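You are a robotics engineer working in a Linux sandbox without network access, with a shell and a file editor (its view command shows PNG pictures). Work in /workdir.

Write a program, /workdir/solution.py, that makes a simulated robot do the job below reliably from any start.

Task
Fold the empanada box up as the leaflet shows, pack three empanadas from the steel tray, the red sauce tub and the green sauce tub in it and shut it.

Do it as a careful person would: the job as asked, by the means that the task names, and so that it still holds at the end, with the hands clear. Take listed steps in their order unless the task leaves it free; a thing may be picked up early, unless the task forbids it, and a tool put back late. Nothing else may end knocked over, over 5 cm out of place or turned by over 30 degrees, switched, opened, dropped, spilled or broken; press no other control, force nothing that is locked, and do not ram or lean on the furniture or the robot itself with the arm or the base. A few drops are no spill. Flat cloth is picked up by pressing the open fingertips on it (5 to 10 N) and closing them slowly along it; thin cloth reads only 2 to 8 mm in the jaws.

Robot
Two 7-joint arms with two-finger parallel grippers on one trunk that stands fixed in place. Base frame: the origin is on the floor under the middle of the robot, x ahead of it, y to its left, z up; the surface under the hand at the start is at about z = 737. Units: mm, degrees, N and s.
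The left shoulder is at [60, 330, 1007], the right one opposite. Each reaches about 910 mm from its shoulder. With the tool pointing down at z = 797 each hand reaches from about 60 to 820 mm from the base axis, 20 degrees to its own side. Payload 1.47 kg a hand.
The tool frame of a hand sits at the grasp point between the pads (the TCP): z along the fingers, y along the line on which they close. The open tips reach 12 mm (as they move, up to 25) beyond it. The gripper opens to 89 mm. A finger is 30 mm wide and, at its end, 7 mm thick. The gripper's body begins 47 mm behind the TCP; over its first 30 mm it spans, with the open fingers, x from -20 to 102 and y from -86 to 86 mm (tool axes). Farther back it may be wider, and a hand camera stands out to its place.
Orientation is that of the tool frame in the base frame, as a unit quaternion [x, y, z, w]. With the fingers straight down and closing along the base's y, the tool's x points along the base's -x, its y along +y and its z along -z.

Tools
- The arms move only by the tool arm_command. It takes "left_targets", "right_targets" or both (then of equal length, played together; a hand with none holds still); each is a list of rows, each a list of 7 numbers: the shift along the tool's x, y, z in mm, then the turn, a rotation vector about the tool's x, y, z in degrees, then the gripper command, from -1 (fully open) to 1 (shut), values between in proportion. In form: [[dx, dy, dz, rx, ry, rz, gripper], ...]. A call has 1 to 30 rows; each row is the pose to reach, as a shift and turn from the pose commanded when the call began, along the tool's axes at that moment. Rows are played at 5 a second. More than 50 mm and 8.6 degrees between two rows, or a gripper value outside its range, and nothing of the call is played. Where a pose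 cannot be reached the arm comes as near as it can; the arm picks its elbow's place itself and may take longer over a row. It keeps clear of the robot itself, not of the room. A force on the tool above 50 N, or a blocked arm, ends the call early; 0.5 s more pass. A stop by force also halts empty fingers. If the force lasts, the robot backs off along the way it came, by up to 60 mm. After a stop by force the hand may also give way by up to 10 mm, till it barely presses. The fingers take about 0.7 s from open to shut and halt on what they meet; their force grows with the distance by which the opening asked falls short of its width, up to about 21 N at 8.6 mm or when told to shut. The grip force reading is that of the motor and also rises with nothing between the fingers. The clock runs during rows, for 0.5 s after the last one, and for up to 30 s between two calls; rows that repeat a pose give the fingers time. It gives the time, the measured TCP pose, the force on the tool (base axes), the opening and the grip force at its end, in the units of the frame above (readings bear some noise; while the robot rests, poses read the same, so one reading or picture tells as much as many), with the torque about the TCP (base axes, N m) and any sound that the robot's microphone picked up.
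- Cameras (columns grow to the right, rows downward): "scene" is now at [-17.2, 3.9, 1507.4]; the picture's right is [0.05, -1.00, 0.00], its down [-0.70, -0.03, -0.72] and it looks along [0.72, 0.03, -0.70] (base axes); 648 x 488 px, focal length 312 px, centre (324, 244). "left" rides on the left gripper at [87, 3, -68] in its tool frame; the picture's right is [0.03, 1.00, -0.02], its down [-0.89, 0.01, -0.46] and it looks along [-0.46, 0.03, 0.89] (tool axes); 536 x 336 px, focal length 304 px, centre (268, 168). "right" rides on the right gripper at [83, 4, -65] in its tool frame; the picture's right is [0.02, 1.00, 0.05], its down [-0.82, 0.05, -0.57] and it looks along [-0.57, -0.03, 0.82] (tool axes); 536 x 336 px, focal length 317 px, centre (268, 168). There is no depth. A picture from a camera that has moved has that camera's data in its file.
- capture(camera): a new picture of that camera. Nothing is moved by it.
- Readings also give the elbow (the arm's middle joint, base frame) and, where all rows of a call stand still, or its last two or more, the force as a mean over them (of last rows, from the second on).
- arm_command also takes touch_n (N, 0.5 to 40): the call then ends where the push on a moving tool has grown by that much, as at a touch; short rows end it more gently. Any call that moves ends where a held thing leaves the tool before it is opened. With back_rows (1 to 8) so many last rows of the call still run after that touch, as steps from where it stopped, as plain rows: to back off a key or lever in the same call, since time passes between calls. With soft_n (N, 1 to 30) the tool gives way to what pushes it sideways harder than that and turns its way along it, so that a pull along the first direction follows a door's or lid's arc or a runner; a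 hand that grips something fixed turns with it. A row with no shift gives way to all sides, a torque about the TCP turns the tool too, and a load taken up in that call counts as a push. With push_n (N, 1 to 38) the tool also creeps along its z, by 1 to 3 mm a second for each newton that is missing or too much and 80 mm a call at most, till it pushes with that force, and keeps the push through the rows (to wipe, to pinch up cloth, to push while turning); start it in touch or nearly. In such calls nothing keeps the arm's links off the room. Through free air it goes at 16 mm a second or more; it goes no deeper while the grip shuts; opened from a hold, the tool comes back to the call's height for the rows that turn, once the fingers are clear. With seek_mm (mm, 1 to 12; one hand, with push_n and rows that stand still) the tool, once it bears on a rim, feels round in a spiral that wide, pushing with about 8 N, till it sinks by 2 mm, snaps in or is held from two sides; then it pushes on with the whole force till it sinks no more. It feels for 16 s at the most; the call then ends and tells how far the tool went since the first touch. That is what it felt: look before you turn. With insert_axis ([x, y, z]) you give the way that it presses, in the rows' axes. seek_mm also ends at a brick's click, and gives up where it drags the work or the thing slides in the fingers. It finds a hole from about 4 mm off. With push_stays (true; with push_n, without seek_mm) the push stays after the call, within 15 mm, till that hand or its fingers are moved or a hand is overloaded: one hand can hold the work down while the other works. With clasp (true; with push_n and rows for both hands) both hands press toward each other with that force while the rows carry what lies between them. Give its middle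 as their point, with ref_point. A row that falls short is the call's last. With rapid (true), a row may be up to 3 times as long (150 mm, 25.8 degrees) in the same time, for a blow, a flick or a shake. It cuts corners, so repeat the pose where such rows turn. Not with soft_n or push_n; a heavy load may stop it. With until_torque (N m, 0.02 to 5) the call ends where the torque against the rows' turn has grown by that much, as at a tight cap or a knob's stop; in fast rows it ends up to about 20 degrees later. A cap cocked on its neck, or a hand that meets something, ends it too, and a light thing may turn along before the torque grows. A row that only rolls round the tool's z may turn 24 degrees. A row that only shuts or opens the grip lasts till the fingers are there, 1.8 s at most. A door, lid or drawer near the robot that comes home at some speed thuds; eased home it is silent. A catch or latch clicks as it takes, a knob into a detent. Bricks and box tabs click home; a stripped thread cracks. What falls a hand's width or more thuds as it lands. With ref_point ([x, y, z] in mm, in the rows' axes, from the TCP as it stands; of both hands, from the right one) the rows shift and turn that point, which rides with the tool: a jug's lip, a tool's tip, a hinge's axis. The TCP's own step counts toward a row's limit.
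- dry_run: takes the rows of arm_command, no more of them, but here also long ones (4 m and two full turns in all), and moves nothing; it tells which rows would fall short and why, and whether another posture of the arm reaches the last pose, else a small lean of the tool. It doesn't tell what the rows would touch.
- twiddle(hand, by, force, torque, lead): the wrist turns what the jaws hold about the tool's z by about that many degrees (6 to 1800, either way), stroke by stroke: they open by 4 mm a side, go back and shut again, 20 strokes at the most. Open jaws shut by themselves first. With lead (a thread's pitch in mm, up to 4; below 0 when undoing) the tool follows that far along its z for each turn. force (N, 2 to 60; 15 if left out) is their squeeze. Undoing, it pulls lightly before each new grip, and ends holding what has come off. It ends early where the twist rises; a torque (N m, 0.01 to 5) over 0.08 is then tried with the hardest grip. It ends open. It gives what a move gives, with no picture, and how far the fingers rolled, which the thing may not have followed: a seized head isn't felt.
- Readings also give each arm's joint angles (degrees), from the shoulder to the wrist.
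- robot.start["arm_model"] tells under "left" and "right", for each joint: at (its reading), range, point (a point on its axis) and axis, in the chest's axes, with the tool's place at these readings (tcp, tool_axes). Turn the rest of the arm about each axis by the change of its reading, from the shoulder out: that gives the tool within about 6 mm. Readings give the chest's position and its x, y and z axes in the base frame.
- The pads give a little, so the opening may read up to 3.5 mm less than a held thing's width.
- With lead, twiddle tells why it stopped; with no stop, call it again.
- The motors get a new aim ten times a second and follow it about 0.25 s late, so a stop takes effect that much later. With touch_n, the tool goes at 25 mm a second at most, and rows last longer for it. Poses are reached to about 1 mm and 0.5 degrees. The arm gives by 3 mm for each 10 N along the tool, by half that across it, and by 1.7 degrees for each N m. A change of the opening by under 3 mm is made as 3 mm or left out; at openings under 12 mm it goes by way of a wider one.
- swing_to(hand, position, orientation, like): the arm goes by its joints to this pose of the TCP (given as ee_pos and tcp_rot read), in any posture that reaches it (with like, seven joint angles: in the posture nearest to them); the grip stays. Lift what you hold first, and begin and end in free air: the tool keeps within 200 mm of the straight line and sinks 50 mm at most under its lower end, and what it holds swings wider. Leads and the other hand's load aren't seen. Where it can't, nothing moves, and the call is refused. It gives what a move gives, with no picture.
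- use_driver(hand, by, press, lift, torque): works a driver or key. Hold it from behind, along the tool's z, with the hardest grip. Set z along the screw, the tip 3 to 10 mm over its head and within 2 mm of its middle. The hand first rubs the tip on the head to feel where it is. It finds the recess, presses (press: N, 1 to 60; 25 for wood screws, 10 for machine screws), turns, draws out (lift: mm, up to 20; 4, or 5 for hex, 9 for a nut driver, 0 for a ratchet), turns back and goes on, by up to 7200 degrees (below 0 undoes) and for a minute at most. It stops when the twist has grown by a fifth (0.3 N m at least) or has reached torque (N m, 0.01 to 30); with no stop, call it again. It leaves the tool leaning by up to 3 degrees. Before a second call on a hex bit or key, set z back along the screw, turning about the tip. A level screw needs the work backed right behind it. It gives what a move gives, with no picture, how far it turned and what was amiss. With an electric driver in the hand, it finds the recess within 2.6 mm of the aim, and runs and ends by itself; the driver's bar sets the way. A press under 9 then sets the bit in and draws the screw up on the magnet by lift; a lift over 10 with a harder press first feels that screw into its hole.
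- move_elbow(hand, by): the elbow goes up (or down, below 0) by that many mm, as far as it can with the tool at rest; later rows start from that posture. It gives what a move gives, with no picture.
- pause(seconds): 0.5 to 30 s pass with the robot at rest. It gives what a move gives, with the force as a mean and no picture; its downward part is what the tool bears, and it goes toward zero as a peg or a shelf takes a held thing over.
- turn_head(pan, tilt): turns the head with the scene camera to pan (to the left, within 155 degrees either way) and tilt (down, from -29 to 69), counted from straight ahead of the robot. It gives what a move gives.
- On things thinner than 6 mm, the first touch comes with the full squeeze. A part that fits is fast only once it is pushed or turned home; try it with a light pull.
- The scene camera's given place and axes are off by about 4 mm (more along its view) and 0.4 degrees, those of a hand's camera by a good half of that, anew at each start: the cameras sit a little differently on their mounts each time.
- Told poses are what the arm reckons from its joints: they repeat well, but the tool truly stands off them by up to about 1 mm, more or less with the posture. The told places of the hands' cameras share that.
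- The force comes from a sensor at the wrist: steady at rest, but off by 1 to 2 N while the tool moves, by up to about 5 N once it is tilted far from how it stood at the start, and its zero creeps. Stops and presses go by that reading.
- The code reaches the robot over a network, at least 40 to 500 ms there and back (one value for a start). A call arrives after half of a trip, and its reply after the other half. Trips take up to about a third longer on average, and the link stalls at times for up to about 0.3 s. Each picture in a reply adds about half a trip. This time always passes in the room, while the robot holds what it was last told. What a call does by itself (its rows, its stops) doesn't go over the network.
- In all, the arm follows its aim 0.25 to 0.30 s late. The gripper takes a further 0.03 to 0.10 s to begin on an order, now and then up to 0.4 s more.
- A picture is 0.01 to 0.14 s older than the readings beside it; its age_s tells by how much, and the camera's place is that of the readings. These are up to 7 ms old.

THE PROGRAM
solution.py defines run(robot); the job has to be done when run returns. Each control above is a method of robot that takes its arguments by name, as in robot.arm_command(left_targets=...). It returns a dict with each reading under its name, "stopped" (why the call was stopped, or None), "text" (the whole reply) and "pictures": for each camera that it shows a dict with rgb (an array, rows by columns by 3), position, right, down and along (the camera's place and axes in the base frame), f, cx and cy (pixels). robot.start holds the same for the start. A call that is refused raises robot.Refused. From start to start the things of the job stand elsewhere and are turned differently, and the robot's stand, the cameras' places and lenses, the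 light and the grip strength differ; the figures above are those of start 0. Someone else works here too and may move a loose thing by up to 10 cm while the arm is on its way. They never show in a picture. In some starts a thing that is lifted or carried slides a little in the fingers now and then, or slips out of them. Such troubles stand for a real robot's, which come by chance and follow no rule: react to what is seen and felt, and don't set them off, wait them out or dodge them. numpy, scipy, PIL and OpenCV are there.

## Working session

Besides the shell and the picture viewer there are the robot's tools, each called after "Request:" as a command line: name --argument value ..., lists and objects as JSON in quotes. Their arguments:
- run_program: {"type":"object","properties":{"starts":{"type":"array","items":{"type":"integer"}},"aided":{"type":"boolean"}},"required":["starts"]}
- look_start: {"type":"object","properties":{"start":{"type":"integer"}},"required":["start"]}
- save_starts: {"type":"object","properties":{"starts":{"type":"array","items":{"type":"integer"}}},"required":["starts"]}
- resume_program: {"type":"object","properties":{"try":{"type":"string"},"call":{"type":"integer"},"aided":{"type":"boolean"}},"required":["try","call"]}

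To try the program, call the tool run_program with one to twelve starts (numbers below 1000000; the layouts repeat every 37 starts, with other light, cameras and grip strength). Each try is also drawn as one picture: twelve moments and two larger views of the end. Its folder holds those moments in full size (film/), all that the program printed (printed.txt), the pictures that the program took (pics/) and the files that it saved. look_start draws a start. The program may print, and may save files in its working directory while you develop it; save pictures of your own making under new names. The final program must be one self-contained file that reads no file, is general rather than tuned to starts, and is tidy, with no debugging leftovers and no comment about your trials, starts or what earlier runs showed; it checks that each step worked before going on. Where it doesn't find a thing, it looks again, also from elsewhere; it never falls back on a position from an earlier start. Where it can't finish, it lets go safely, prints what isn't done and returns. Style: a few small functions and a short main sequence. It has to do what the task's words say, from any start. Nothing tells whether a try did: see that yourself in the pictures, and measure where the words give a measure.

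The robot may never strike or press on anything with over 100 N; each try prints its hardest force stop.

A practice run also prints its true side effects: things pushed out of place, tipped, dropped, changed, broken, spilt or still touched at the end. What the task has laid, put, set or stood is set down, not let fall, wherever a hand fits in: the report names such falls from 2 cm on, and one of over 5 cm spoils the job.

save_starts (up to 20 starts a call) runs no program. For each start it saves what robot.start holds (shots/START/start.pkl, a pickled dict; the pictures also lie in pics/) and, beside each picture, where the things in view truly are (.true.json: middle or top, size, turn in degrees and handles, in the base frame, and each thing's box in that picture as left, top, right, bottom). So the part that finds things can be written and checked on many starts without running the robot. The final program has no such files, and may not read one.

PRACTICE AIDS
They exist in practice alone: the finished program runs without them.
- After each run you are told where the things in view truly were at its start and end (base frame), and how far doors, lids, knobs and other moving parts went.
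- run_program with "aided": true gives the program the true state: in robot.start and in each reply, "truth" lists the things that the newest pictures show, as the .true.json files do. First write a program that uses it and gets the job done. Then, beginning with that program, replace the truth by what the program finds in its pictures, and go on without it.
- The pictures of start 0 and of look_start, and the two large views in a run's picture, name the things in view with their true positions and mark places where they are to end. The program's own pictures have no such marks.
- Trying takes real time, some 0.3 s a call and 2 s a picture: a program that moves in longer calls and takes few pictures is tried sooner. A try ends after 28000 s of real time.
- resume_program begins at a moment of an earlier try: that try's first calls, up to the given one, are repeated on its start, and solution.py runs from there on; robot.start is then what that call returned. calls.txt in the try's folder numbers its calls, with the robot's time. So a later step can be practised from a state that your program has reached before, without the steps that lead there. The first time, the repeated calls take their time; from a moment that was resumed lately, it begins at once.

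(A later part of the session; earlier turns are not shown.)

Request:
run_program --starts '[0]' --aided true

```text
start 0: the program ran to its end; ended at 29 s after 23 calls; force stops 0; side effects: none; picture: runs/002_start0/film.png
truly, at the start (base frame, mm): empanada box middle [548.0, 227.0, 738.0], turned -10.0 degrees; empanada middle [579.0, -161.0, 755.0], turned -111.0 degrees; empanada box inside top [548.0, 228.0, 739.0], turned -10.0 degrees; empanada middle [715.0, -198.0, 755.0], turned -110.0 degrees; empanada middle [636.0, -212.0, 755.0], turned -120.0 degrees; sauce tub middle [495.0, -203.0, 755.0], turned -88.0 degrees; sauce tub middle [521.0, -99.0, 755.0], turned -156.0 degrees; empanada box left side middle [416.0, 249.0, 738.0], turned to 0.0 degrees (shut 90.0, open 0.0); empanada box left front ear middle [396.0, 128.0, 738.0], turned to -0.0 degrees (shut 90.0, open 0.0); empanada box front wall middle [527.0, 104.0, 738.0], turned to -0.0 degrees (shut 90.0, open 0.0); empanada box wall top middle [522.0, 74.0, 738.0], turned to -0.0 degrees (shut 90.0, open 0.0); empanada box inner wall middle [516.0, 45.0, 738.0], turned to -0.0 degrees (shut 90.0, open 0.0); steel tray middle [615.0, -180.0, 743.0], turned -104.0 degrees; empanada box left back ear middle [437.0, 370.0, 738.0], turned to 0.0 degrees (shut 90.0, open 0.0); empanada box back wall middle [569.0, 349.0, 738.0], turned to -0.0 degrees (shut 90.0, open 0.0); empanada box right side middle [679.0, 204.0, 738.0], turned to 0.0 degrees (shut 90.0, open 0.0)
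truly, at the end (base frame, mm): empanada box middle [548.0, 227.0, 738.0], turned -10.0 degrees; empanada middle [579.0, -161.0, 755.0], turned -111.0 degrees; empanada box inside top [548.0, 228.0, 739.0], turned -10.0 degrees; empanada middle [715.0, -198.0, 755.0], turned -110.0 degrees; empanada middle [636.0, -212.0, 755.0], turned -120.0 degrees; sauce tub middle [495.0, -203.0, 755.0], turned -88.0 degrees; sauce tub middle [521.0, -99.0, 755.0], turned -156.0 degrees; steel tray middle [615.0, -180.0, 743.0], turned -104.0 degrees; empanada box left lid wing middle [467.0, 493.0, 738.0], turned to 0.0 degrees (shut 90.0, open 0.0); empanada box left back ear middle [437.0, 370.0, 738.0], turned to 0.0 degrees (shut 90.0, open 0.0); empanada box inner wall middle [516.0, 45.0, 738.0], turned to -0.0 degrees (shut 90.0, open 0.0)
truly, parts that move: empanada box left side turns from 90 (shut) to 0 (open) degrees: 0 at the start, 0 to 0 on the way, 0 at the end; empanada box left front ear turns from 90 (shut) to 0 (open) degrees: -0 at the start, -0 to -0 on the way, -0 at the end; empanada box front wall turns from 90 (shut) to 0 (open) degrees: -0 at the start, -0 to -0 on the way, -0 at the end; empanada box wall top turns from 90 (shut) to 0 (open) degrees: -0 at the start, -0 to -0 on the way, -0 at the end; empanada box inner wall turns from 90 (shut) to 0 (open) degrees: -0 at the start, -0 to -0 on the way, -0 at the end; empanada box left back ear turns from 90 (shut) to 0 (open) degrees: 0 at the start, 0 to 0 on the way, 0 at the end; empanada box back wall turns from 90 (shut) to 0 (open) degrees: -0 at the start, -0 to -0 on the way, -0 at the end; empanada box right side turns from 90 (shut) to 0 (open) degrees: 0 at the start, 0 to 0 on the way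, 0 at the end
name': 'steel tray', 'centre': [615.0, -180.0, 743.0], 'size': [158.0, 272.0, 12.0], 'yaw': -104.0, 'tilt': 0, 'foot_top_z': [737.0, 749.0]}
{'name': 'empanada box right side', 'centre': [679.0, 204.0, 738.0], 'moves': 'turns', 'axis': [-0.17, -0.99, 0.0], 'pivot': [651.0, 209.0, 738.0], 'now': 0.0, 'shut_open': [90.0, 0.0]}
{'name': 'empanada box left side', 'centre': [416.0, 249.0, 738.0], 'moves': 'turns', 'axis': [0.17, 0.99, 0.0], 'pivot': [444.0, 245.0, 738.0], 'now': 0.0, 'shut_open': [90.0, 0.0]}
{'name': 'empanada box back wall', 'centre': [569.0, 349.0, 738.0], 'moves': 'turns', 'axis': [0.99, -0.17, 0.0], 'pivot': [564.0, 321.0, 738.0], 'now': -0.0, 'shut_open': [90.0, 0.0]}
left [ 300.  600. 1050.] [198.0, 520.9, 1047.0] None []
{'name': 'empanada box', 'centre': [548.0, 227.0, 738.0], 'size': [210.0, 191.0, 2.0], 'yaw': -10.0, 'tilt': 0, 'foot_top_z': [737.0, 739.0]}
{'name': 'empanada', 'centre': [579.0, -161.0, 755.0], 'size': [107.0, 56.0, 29.0], 'yaw': -111.0, 'tilt': 0, 'foot_top_z': [741.0, 770.0]}
{'name': 'empanada box inside', 'top': [548.0, 228.0, 739.0], 'size': [184.0, 159.0], 'yaw': -10.0}
{'name': 'empanada', 'centre': [715.0, -198.0, 755.0], 'size': [107.0, 56.0, 29.0], 'yaw': -110.0, 'tilt': 0, 'foot_top_z': [741.0, 770.0]}
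{'name': 'empanada', 'centre': [636.0, -212.0, 755.0], 'size': [107.0, 56.0, 29.0], 'yaw': -120.0, 'tilt': 0, 'foot_top_z': [741.0, 770.0]}
{'name': 'sauce tub', 'centre': [495.0, -203.0, 755.0], 'size': [50.0, 50.0, 29.0], 'yaw': -88.0, 'tilt': 0, 'foot_top_z': [741.0, 770.0]}
{'name': 'sauce tub', 'centre': [521.0, -99.0, 755.0], 'size': [50.0, 50.0, 29.0], 'yaw': -156.0, 'tilt': 0, 'foot_top_z': [741.0, 770.0]}
{'name': 'steel tray', 'centre': [615.0, -180.0, 743.0], 'size': [158.0, 272.0, 12.0], 'yaw': -104.0, 'tilt': 0, 'foot_top_z': [737.0, 749.0]}
{'name': 'empanada box left lid wing', 'centre': [467.0, 493.0, 738.0], 'handles': [[451.0, 509.0, 738.0]], 'moves': 'turns', 'axis': [0.17, 0.99, 0.0], 'pivot': [489.0, 485.0, 738.0], 'now': 0.0, 'shut_open': [90.0, 0.0]}
{'name': 'empanada box left back ear', 'centre': [437.0, 370.0, 738.0], 'handles': [[453.0, 391.0, 738.0]], 'moves': 'turns', 'axis': [0.99, -0.17, 0.0], 'pivot': [431.0, 342.0, 738.0], 'now': 0.0, 'shut_open': [90.0, 0.0]}
{'name': 'empanada box inner wall', 'centre': [516.0, 45.0, 738.0], 'handles': [[513.0, 25.0, 738.0]], 'moves': 'turns', 'axis': [-0.99, 0.17, 0.0], 'pivot': [521.0, 72.0, 738.0], 'now': -0.0, 'shut_open': [90.0, 0.0]}
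```

```bash
cd /workdir/runs/002_start0; ls -R .; cat calls.txt; grep -v "'empanada'\|tub\|tray" printed.txt | cut -c1-260
```

```text
.:
calls.txt
film
film.png
pics
printed.txt
solution.py

./film:
00_0s.png
01_6s.png
02_6s.png
03_13s.png
04_13s.png
05_20s.png
06_20s.png
07_29s.png
08_29s.png
09_29s.png
10_29s.png
11_29s.png

./pics:
000_left.json
000_left.png
000_right.json
000_right.png
000_scene.json
000_scene.png
002_left.json
002_left.png
004_left.json
004_left.png
007_left.json
007_left.png
009_left.json
009_left.png
011_left.json
011_left.png
015_left.json
015_left.png
017_left.json
017_left.png
020_left.json
020_left.png
022_left.json
022_left.png
024_left.json
024_left.png
027_scene.json
027_scene.png
1 2.3 s arm_command
2 2.5 s capture
3 4.4 s arm_command
4 4.5 s capture
5 6.3 s arm_command
6 6.4 s capture
7 7.8 s arm_command
8 7.9 s capture
9 10.5 s arm_command
10 10.6 s capture
11 12.6 s arm_command
12 15.3 s arm_command
13 15.4 s capture
14 17.4 s arm_command
15 17.5 s capture
16 19.7 s arm_command
17 19.8 s capture
18 23.1 s arm_command
19 23.2 s capture
20 24.4 s arm_command
21 24.6 s capture
22 28.7 s arm_command
23 28.9 s capture
['Refused', 'start']
[786.21955997 470.7992758  737.        ] [739.15587548  51.875753   737.        ]
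[ 0.99374849 -0.11164201  0.        ]
left [646.1 261.  979.1] [646.8, 260.4, 979.2] None []
left [784.5 343.1 971.4] [784.2, 343.1, 970.5] None []
left [763.8 158.8 971.4] [764.5, 160.2, 970.7] None []
left [732.5 162.3 881.4] [732.5, 161.7, 881.1] None []
left [753.2 346.7 881.4] [754.1, 345.0, 881.4] None []
t: 10.5
left_ee_pos: [754.1, 345.0, 881.4]
left_tcp_rot: [0.052, 0.953, -0.018, 0.299]
left_wrist_force: [1.2, -0.6, 0.2]
left_ft_torque: [0.08, 0.12, 0.06]
left_finger_gap: 88.8
left_grip_force: 0.2
left_joint angles: [135.5, -44.0, -131.8, 99.4, -59.2, 21.9, -150.5]
left_elbow: [250.0, 463.0, 1193.0]
right_ee_pos: [447.3, -296.2, 996.5]
right_tcp_rot: [0.0, 1.0, -0.001, 0.001]
right_wrist_force: [0.1, -0.2, 0.0]
right_ft_torque: [0.03, 0.02, 0.0]
right_finger_gap: 88.8
right_grip_force: 0.0
right_joint angles: [84.4, -45.3, -61.1, 126.2, -39.0, 82.0, -141.1]
right_elbow: [87.0, -524.0, 1231.0]
left joints allow a turn about the tool's z of: [30.0, -240.0]
chest position: [0.0, -0.1, 1006.9]
chest axes: [[1.0, 0.0, 0.0], [0.0, 1.0, 0.0], [0.0, 0.0, 1.0]]
head pan, tilt: [2.6, 44.2]
taken
left [ 550.  300. 1000.] [550.3, 300.6, 998.8] None []
left [576.8 127.  948.4] [576.0, 127.5, 948.4] None []
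{'name': 'empanada box', 'centre': [548.0, 227.0, 738.0], 'size': [210.0, 191.0, 2.0], 'yaw': -10.0, 'tilt': 0, 'foot_top_z': [737.0, 739.0]}
{'name': 'empanada box inside', 'top': [548.0, 228.0, 739.0], 'size': [184.0, 159.0], 'yaw': -10.0}
{'name': 'empanada box front wall', 'centre': [527.0, 104.0, 738.0], 'moves': 'turns', 'axis': [-0.99, 0.17, 0.0], 'pivot': [532.0, 132.0, 738.0], 'now': -0.0, 'shut_open': [90.0, 0.0]}
{'name': 'empanada box wall top', 'centre': [522.0, 74.0, 738.0], 'moves': 'turns', 'axis': [-0.99, 0.17, 0.0], 'pivot': [522.0, 77.0, 738.0], 'now': -0.0, 'shut_open': [90.0, 0.0]}
{'name': 'empanada box right front ear', 'centre': [658.0, 83.0, 738.0], 'handles': [[650.0, 62.0, 738.0]], 'moves': 'turns', 'axis': [-0.99, 0.17, 0.0], 'pivot': [664.0, 112.0, 738.0], 'now': -0.0, 'shut_open': [90.0, 0.0]}
{'name': 'empanada box inner wall', 'centre': [516.0, 45.0, 738.0], 'handles': [[513.0, 25.0, 738.0]], 'moves': 'turns', 'axis': [-0.99, 0.17, 0.0], 'pivot': [521.0, 72.0, 738.0], 'now': -0.0, 'shut_open': [90.0, 0.0]}
{'name': 'empanada box right side', 'centre': [679.0, 204.0, 738.0], 'moves': 'turns', 'axis': [-0.17, -0.99, 0.0], 'pivot': [651.0, 209.0, 738.0], 'now': 0.0, 'shut_open': [90.0, 0.0]}
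{'name': 'empanada box left front ear', 'centre': [396.0, 128.0, 738.0], 'handles': [[404.0, 104.0, 738.0]], 'moves': 'turns', 'axis': [-0.99, 0.17, 0.0], 'pivot': [400.0, 157.0, 738.0], 'now': -0.0, 'shut_open': [90.0, 0.0]}
{'name': 'empanada box left side', 'centre': [416.0, 249.0, 738.0], 'moves': 'turns', 'axis': [0.17, 0.99, 0.0], 'pivot': [444.0, 245.0, 738.0], 'now': 0.0, 'shut_open': [90.0, 0.0]}
{'name': 'empanada box back wall', 'centre': [569.0, 349.0, 738.0], 'moves': 'turns', 'axis': [0.99, -0.17, 0.0], 'pivot': [564.0, 321.0, 738.0], 'now': -0.0, 'shut_open': [90.0, 0.0]}
{'name': 'empanada box right back ear', 'centre': [700.0, 325.0, 738.0], 'handles': [[699.0, 348.0, 738.0]], 'moves': 'turns', 'axis': [0.99, -0.17, 0.0], 'pivot': [696.0, 296.0, 738.0], 'now': 0.0, 'shut_open': [90.0, 0.0]}
left [606.8 327.  948.4] [606.3, 326.9, 948.6] None []
{'name': 'empanada box', 'centre': [548.0, 227.0, 738.0], 'size': [210.0, 191.0, 2.0], 'yaw': -10.0, 'tilt': 0, 'foot_top_z': [737.0, 739.0]}
{'name': 'empanada box inside', 'top': [548.0, 228.0, 739.0], 'size': [184.0, 159.0], 'yaw': -10.0}
{'name': 'empanada box back wall', 'centre': [569.0, 349.0, 738.0], 'moves': 'turns', 'axis': [0.99, -0.17, 0.0], 'pivot': [564.0, 321.0, 738.0], 'now': -0.0, 'shut_open': [90.0, 0.0]}
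{'name': 'empanada box right back ear', 'centre': [700.0, 325.0, 738.0], 'handles': [[699.0, 348.0, 738.0]], 'moves': 'turns', 'axis': [0.99, -0.17, 0.0], 'pivot': [696.0, 296.0, 738.0], 'now': 0.0, 'shut_open': [90.0, 0.0]}
{'name': 'empanada box lid', 'centre': [589.0, 468.0, 738.0], 'moves': 'turns', 'axis': [0.99, -0.17, 0.0], 'pivot': [573.0, 377.0, 738.0], 'now': 0.0, 'shut_open': [90.0, 0.0]}
{'name': 'empanada box right side', 'centre': [679.0, 204.0, 738.0], 'moves': 'turns', 'axis': [-0.17, -0.99, 0.0], 'pivot': [651.0, 209.0, 738.0], 'now': 0.0, 'shut_open': [90.0, 0.0]}
{'name': 'empanada box right lid wing', 'centre': [712.0, 451.0, 738.0], 'handles': [[733.0, 461.0, 738.0]], 'moves': 'turns', 'axis': [-0.17, -0.99, 0.0], 'pivot': [689.0, 451.0, 738.0], 'now': 0.0, 'shut_open': [90.0, 0.0]}
{'name': 'empanada box left back ear', 'centre': [437.0, 370.0, 738.0], 'handles': [[453.0, 391.0, 738.0]], 'moves': 'turns', 'axis': [0.99, -0.17, 0.0], 'pivot': [431.0, 342.0, 738.0], 'now': 0.0, 'shut_open': [90.0, 0.0]}
{'name': 'box leaflet', 'centre': [850.0, 253.0, 869.0], 'size': [420.0, 193.0, 265.0], 'yaw': -97.0, 'tilt': 0, 'foot_top_z': [737.0, 1002.0]}
{'name': 'empanada box left side', 'centre': [416.0, 249.0, 738.0], 'moves': 'turns', 'axis': [0.17, 0.99, 0.0], 'pivot': [444.0, 245.0, 738.0], 'now': 0.0, 'shut_open': [90.0, 0.0]}
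{'name': 'empanada box left lid wing', 'centre': [467.0, 493.0, 738.0], 'handles': [[451.0, 509.0, 738.0]], 'moves': 'turns', 'axis': [0.17, 0.99, 0.0], 'pivot': [489.0, 485.0, 738.0], 'now': 0.0, 'shut_open': [90.0, 0.0]}
left [646.8 517.  948.4] [626.6, 427.2, 948.0] None []
{'name': 'empanada box', 'centre': [548.0, 227.0, 738.0], 'size': [210.0, 191.0, 2.0], 'yaw': -10.0, 'tilt': 0, 'foot_top_z': [737.0, 739.0]}
{'name': 'empanada box inside', 'top': [548.0, 228.0, 739.0], 'size': [184.0, 159.0], 'yaw': -10.0}
{'name': 'empanada box lid', 'centre': [589.0, 468.0, 738.0], 'moves': 'turns', 'axis': [0.99, -0.17, 0.0], 'pivot': [573.0, 377.0, 738.0], 'now': 0.0, 'shut_open': [90.0, 0.0]}
{'name': 'empanada box right lid wing', 'centre': [712.0, 451.0, 738.0], 'handles': [[733.0, 461.0, 738.0]], 'moves': 'turns', 'axis': [-0.17, -0.99, 0.0], 'pivot': [689.0, 451.0, 738.0], 'now': 0.0, 'shut_open': [90.0, 0.0]}
{'name': 'empanada box back wall', 'centre': [569.0, 349.0, 738.0], 'moves': 'turns', 'axis': [0.99, -0.17, 0.0], 'pivot': [564.0, 321.0, 738.0], 'now': -0.0, 'shut_open': [90.0, 0.0]}
{'name': 'empanada box right back ear', 'centre': [700.0, 325.0, 738.0], 'handles': [[699.0, 348.0, 738.0]], 'moves': 'turns', 'axis': [0.99, -0.17, 0.0], 'pivot': [696.0, 296.0, 738.0], 'now': 0.0, 'shut_open': [90.0, 0.0]}
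{'name': 'empanada box lid flap', 'centre': [609.0, 583.0, 738.0], 'handles': [[611.0, 599.0, 738.0]], 'moves': 'turns', 'axis': [0.99, -0.17, 0.0], 'pivot': [605.0, 559.0, 738.0], 'now': 0.0, 'shut_open': [90.0, 0.0]}
{'name': 'empanada box left lid wing', 'centre': [467.0, 493.0, 738.0], 'handles': [[451.0, 509.0, 738.0]], 'moves': 'turns', 'axis': [0.17, 0.99, 0.0], 'pivot': [489.0, 485.0, 738.0], 'now': 0.0, 'shut_open': [90.0, 0.0]}
{'name': 'empanada box left back ear', 'centre': [437.0, 370.0, 738.0], 'handles': [[453.0, 391.0, 738.0]], 'moves': 'turns', 'axis': [0.99, -0.17, 0.0], 'pivot': [431.0, 342.0, 738.0], 'now': 0.0, 'shut_open': [90.0, 0.0]}
{'name': 'box leaflet', 'centre': [850.0, 253.0, 869.0], 'size': [420.0, 193.0, 265.0], 'yaw': -97.0, 'tilt': 0, 'foot_top_z': [737.0, 1002.0]}
{'name': 'empanada box right side', 'centre': [679.0, 204.0, 738.0], 'moves': 'turns', 'axis': [-0.17, -0.99, 0.0], 'pivot': [651.0, 209.0, 738.0], 'now': 0.0, 'shut_open': [90.0, 0.0]}
left [496.8 107.  798.4] [476.3, 17.2, 796.7] None []
{'name': 'empanada box', 'centre': [548.0, 227.0, 738.0], 'size': [210.0, 191.0, 2.0], 'yaw': -10.0, 'tilt': 0, 'foot_top_z': [737.0, 739.0]}
{'name': 'empanada box inside', 'top': [548.0, 228.0, 739.0], 'size': [184.0, 159.0], 'yaw': -10.0}
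{'name': 'empanada box inner wall', 'centre': [516.0, 45.0, 738.0], 'handles': [[513.0, 25.0, 738.0]], 'moves': 'turns', 'axis': [-0.99, 0.17, 0.0], 'pivot': [521.0, 72.0, 738.0], 'now': -0.0, 'shut_open': [90.0, 0.0]}
{'name': 'empanada box wall top', 'centre': [522.0, 74.0, 738.0], 'moves': 'turns', 'axis': [-0.99, 0.17, 0.0], 'pivot': [522.0, 77.0, 738.0], 'now': -0.0, 'shut_open': [90.0, 0.0]}
{'name': 'empanada box front wall', 'centre': [527.0, 104.0, 738.0], 'moves': 'turns', 'axis': [-0.99, 0.17, 0.0], 'pivot': [532.0, 132.0, 738.0], 'now': -0.0, 'shut_open': [90.0, 0.0]}
{'name': 'empanada box left front ear', 'centre': [396.0, 128.0, 738.0], 'handles': [[404.0, 104.0, 738.0]], 'moves': 'turns', 'axis': [-0.99, 0.17, 0.0], 'pivot': [400.0, 157.0, 738.0], 'now': -0.0, 'shut_open': [90.0, 0.0]}
{'name': 'empanada box right front ear', 'centre': [658.0, 83.0, 738.0], 'handles': [[650.0, 62.0, 738.0]], 'moves': 'turns', 'axis': [-0.99, 0.17, 0.0], 'pivot': [664.0, 112.0, 738.0], 'now': -0.0, 'shut_open': [90.0, 0.0]}
{'name': 'empanada box left side', 'centre': [416.0, 249.0, 738.0], 'moves': 'turns', 'axis': [0.17, 0.99, 0.0], 'pivot': [444.0, 245.0, 738.0], 'now': 0.0, 'shut_open': [90.0, 0.0]}
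{'name': 'empanada box right side', 'centre': [679.0, 204.0, 738.0], 'moves': 'turns', 'axis': [-0.17, -0.99, 0.0], 'pivot': [651.0, 209.0, 738.0], 'now': 0.0, 'shut_open': [90.0, 0.0]}
{'name': 'empanada box back wall', 'centre': [569.0, 349.0, 738.0], 'moves': 'turns', 'axis': [0.99, -0.17, 0.0], 'pivot': [564.0, 321.0, 738.0], 'now': -0.0, 'shut_open': [90.0, 0.0]}
left [646.8  87.  798.4] [548.3, 9.1, 797.6] None []
{'name': 'empanada box', 'centre': [548.0, 227.0, 738.0], 'size': [210.0, 191.0, 2.0], 'yaw': -10.0, 'tilt': 0, 'foot_top_z': [737.0, 739.0]}
{'name': 'empanada box inside', 'top': [548.0, 228.0, 739.0], 'size': [184.0, 159.0], 'yaw': -10.0}
{'name': 'empanada box inner wall', 'centre': [516.0, 45.0, 738.0], 'handles': [[513.0, 25.0, 738.0]], 'moves': 'turns', 'axis': [-0.99, 0.17, 0.0], 'pivot': [521.0, 72.0, 738.0], 'now': -0.0, 'shut_open': [90.0, 0.0]}
{'name': 'empanada box wall top', 'centre': [522.0, 74.0, 738.0], 'moves': 'turns', 'axis': [-0.99, 0.17, 0.0], 'pivot': [522.0, 77.0, 738.0], 'now': -0.0, 'shut_open': [90.0, 0.0]}
{'name': 'empanada box front wall', 'centre': [527.0, 104.0, 738.0], 'moves': 'turns', 'axis': [-0.99, 0.17, 0.0], 'pivot': [532.0, 132.0, 738.0], 'now': -0.0, 'shut_open': [90.0, 0.0]}
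{'name': 'empanada box right front ear', 'centre': [658.0, 83.0, 738.0], 'handles': [[650.0, 62.0, 738.0]], 'moves': 'turns', 'axis': [-0.99, 0.17, 0.0], 'pivot': [664.0, 112.0, 738.0], 'now': -0.0, 'shut_open': [90.0, 0.0]}
{'name': 'empanada box left front ear', 'centre': [396.0, 128.0, 738.0], 'handles': [[404.0, 104.0, 738.0]], 'moves': 'turns', 'axis': [-0.99, 0.17, 0.0], 'pivot': [400.0, 157.0, 738.0], 'now': -0.0, 'shut_open': [90.0, 0.0]}
{'name': 'empanada box right side', 'centre': [679.0, 204.0, 738.0], 'moves': 'turns', 'axis': [-0.17, -0.99, 0.0], 'pivot': [651.0, 209.0, 738.0], 'now': 0.0, 'shut_open': [90.0, 0.0]}
{'name': 'empanada box left side', 'centre': [416.0, 249.0, 738.0], 'moves': 'turns', 'axis': [0.17, 0.99, 0.0], 'pivot': [444.0, 245.0, 738.0], 'now': 0.0, 'shut_open': [90.0, 0.0]}
{'name': 'empanada box back wall', 'centre': [569.0, 349.0, 738.0], 'moves': 'turns', 'axis': [0.99, -0.17, 0.0], 'pivot': [564.0, 321.0, 738.0], 'now': -0.0, 'shut_open': [90.0, 0.0]}
left [ 300.  600. 1050.] [198.0, 520.9, 1047.0] None []
{'name': 'empanada box', 'centre': [548.0, 227.0, 738.0], 'size': [210.0, 191.0, 2.0], 'yaw': -10.0, 'tilt': 0, 'foot_top_z': [737.0, 739.0]}
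{'name': 'empanada box inside', 'top': [548.0, 228.0, 739.0], 'size': [184.0, 159.0], 'yaw': -10.0}
{'name': 'empanada box left lid wing', 'centre': [467.0, 493.0, 738.0], 'handles': [[451.0, 509.0, 738.0]], 'moves': 'turns', 'axis': [0.17, 0.99, 0.0], 'pivot': [489.0, 485.0, 738.0], 'now': 0.0, 'shut_open': [90.0, 0.0]}
{'name': 'empanada box left back ear', 'centre': [437.0, 370.0, 738.0], 'handles': [[453.0, 391.0, 738.0]], 'moves': 'turns', 'axis': [0.99, -0.17, 0.0], 'pivot': [431.0, 342.0, 738.0], 'now': 0.0, 'shut_open': [90.0, 0.0]}
{'name': 'empanada box inner wall', 'centre': [516.0, 45.0, 738.0], 'handles': [[513.0, 25.0, 738.0]], 'moves': 'turns', 'axis': [-0.99, 0.17, 0.0], 'pivot': [521.0, 72.0, 738.0], 'now': -0.0, 'shut_open': [90.0, 0.0]}
```

View /workdir/runs/002_start0/film.png

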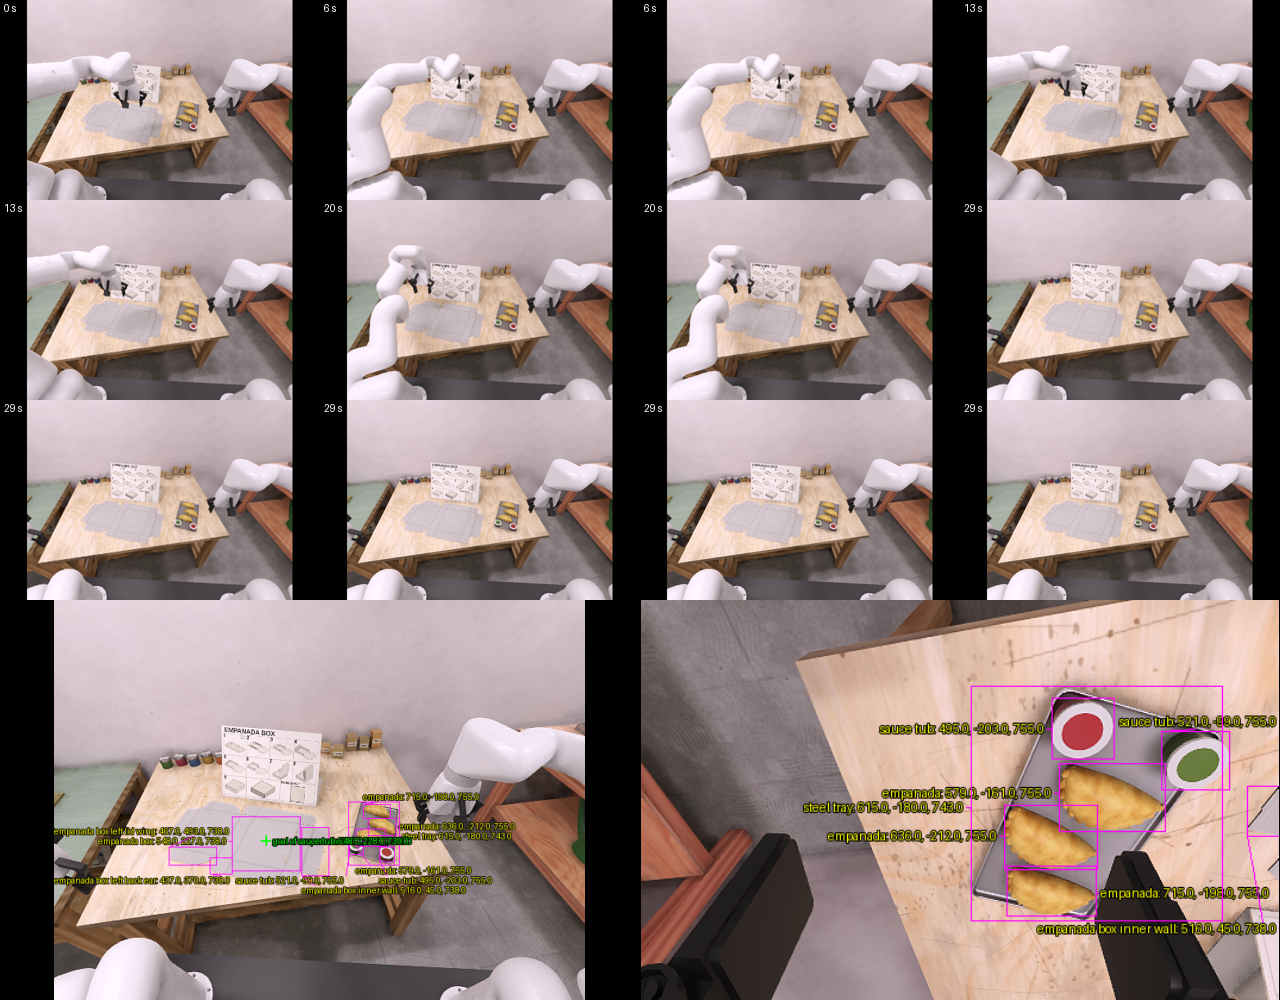

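```bash
cd /workdir; cat > dev/mont.py <<'E'
import sys
from PIL import Image, ImageDraw
# usage: mont.py out cols scale rot files...
out,cols,sc,rot=sys.argv[1],int(sys.argv[2]),float(sys.argv[3]),int(sys.argv[4]); fs=sys.argv[5:]
ims=[Image.open(f).convert('RGB').rotate(rot,expand=True) for f in fs]
ims=[i.resize((int(i.width*sc),int(i.height*sc)),Image.LANCZOS) for i in ims]
w=max(i.width for i in ims);h=max(i.height for i in ims)
W=Image.new('RGB',(w*cols,h*((len(ims)+cols-1)//cols)))
for k,i in enumerate(ims):
    d=ImageDraw.Draw(i); d.rectangle((0,0,150,12),fill=(0,0,0)); d.text((2,0),fs[k].split('/')[-1],fill=(255,255,0))
    W.paste(i,(w*(k%cols),h*(k//cols)))
W.save(out)
E
P=runs/002_start0/pics; python3 dev/mont.py pics/a.png 1 2.5 180 $P/002_left.png;  python3 dev/mont.py pics/b.png 2 1.8 180 $P/004_left.png $P/007_left.png $P/011_left.png $P/009_left.png; python3 dev/mont.py pics/c.png 2 1.8 0 $P/015_left.png $P/020_left.png $P/022_left.png $P/024_left.png
```

```text
(no output)
```

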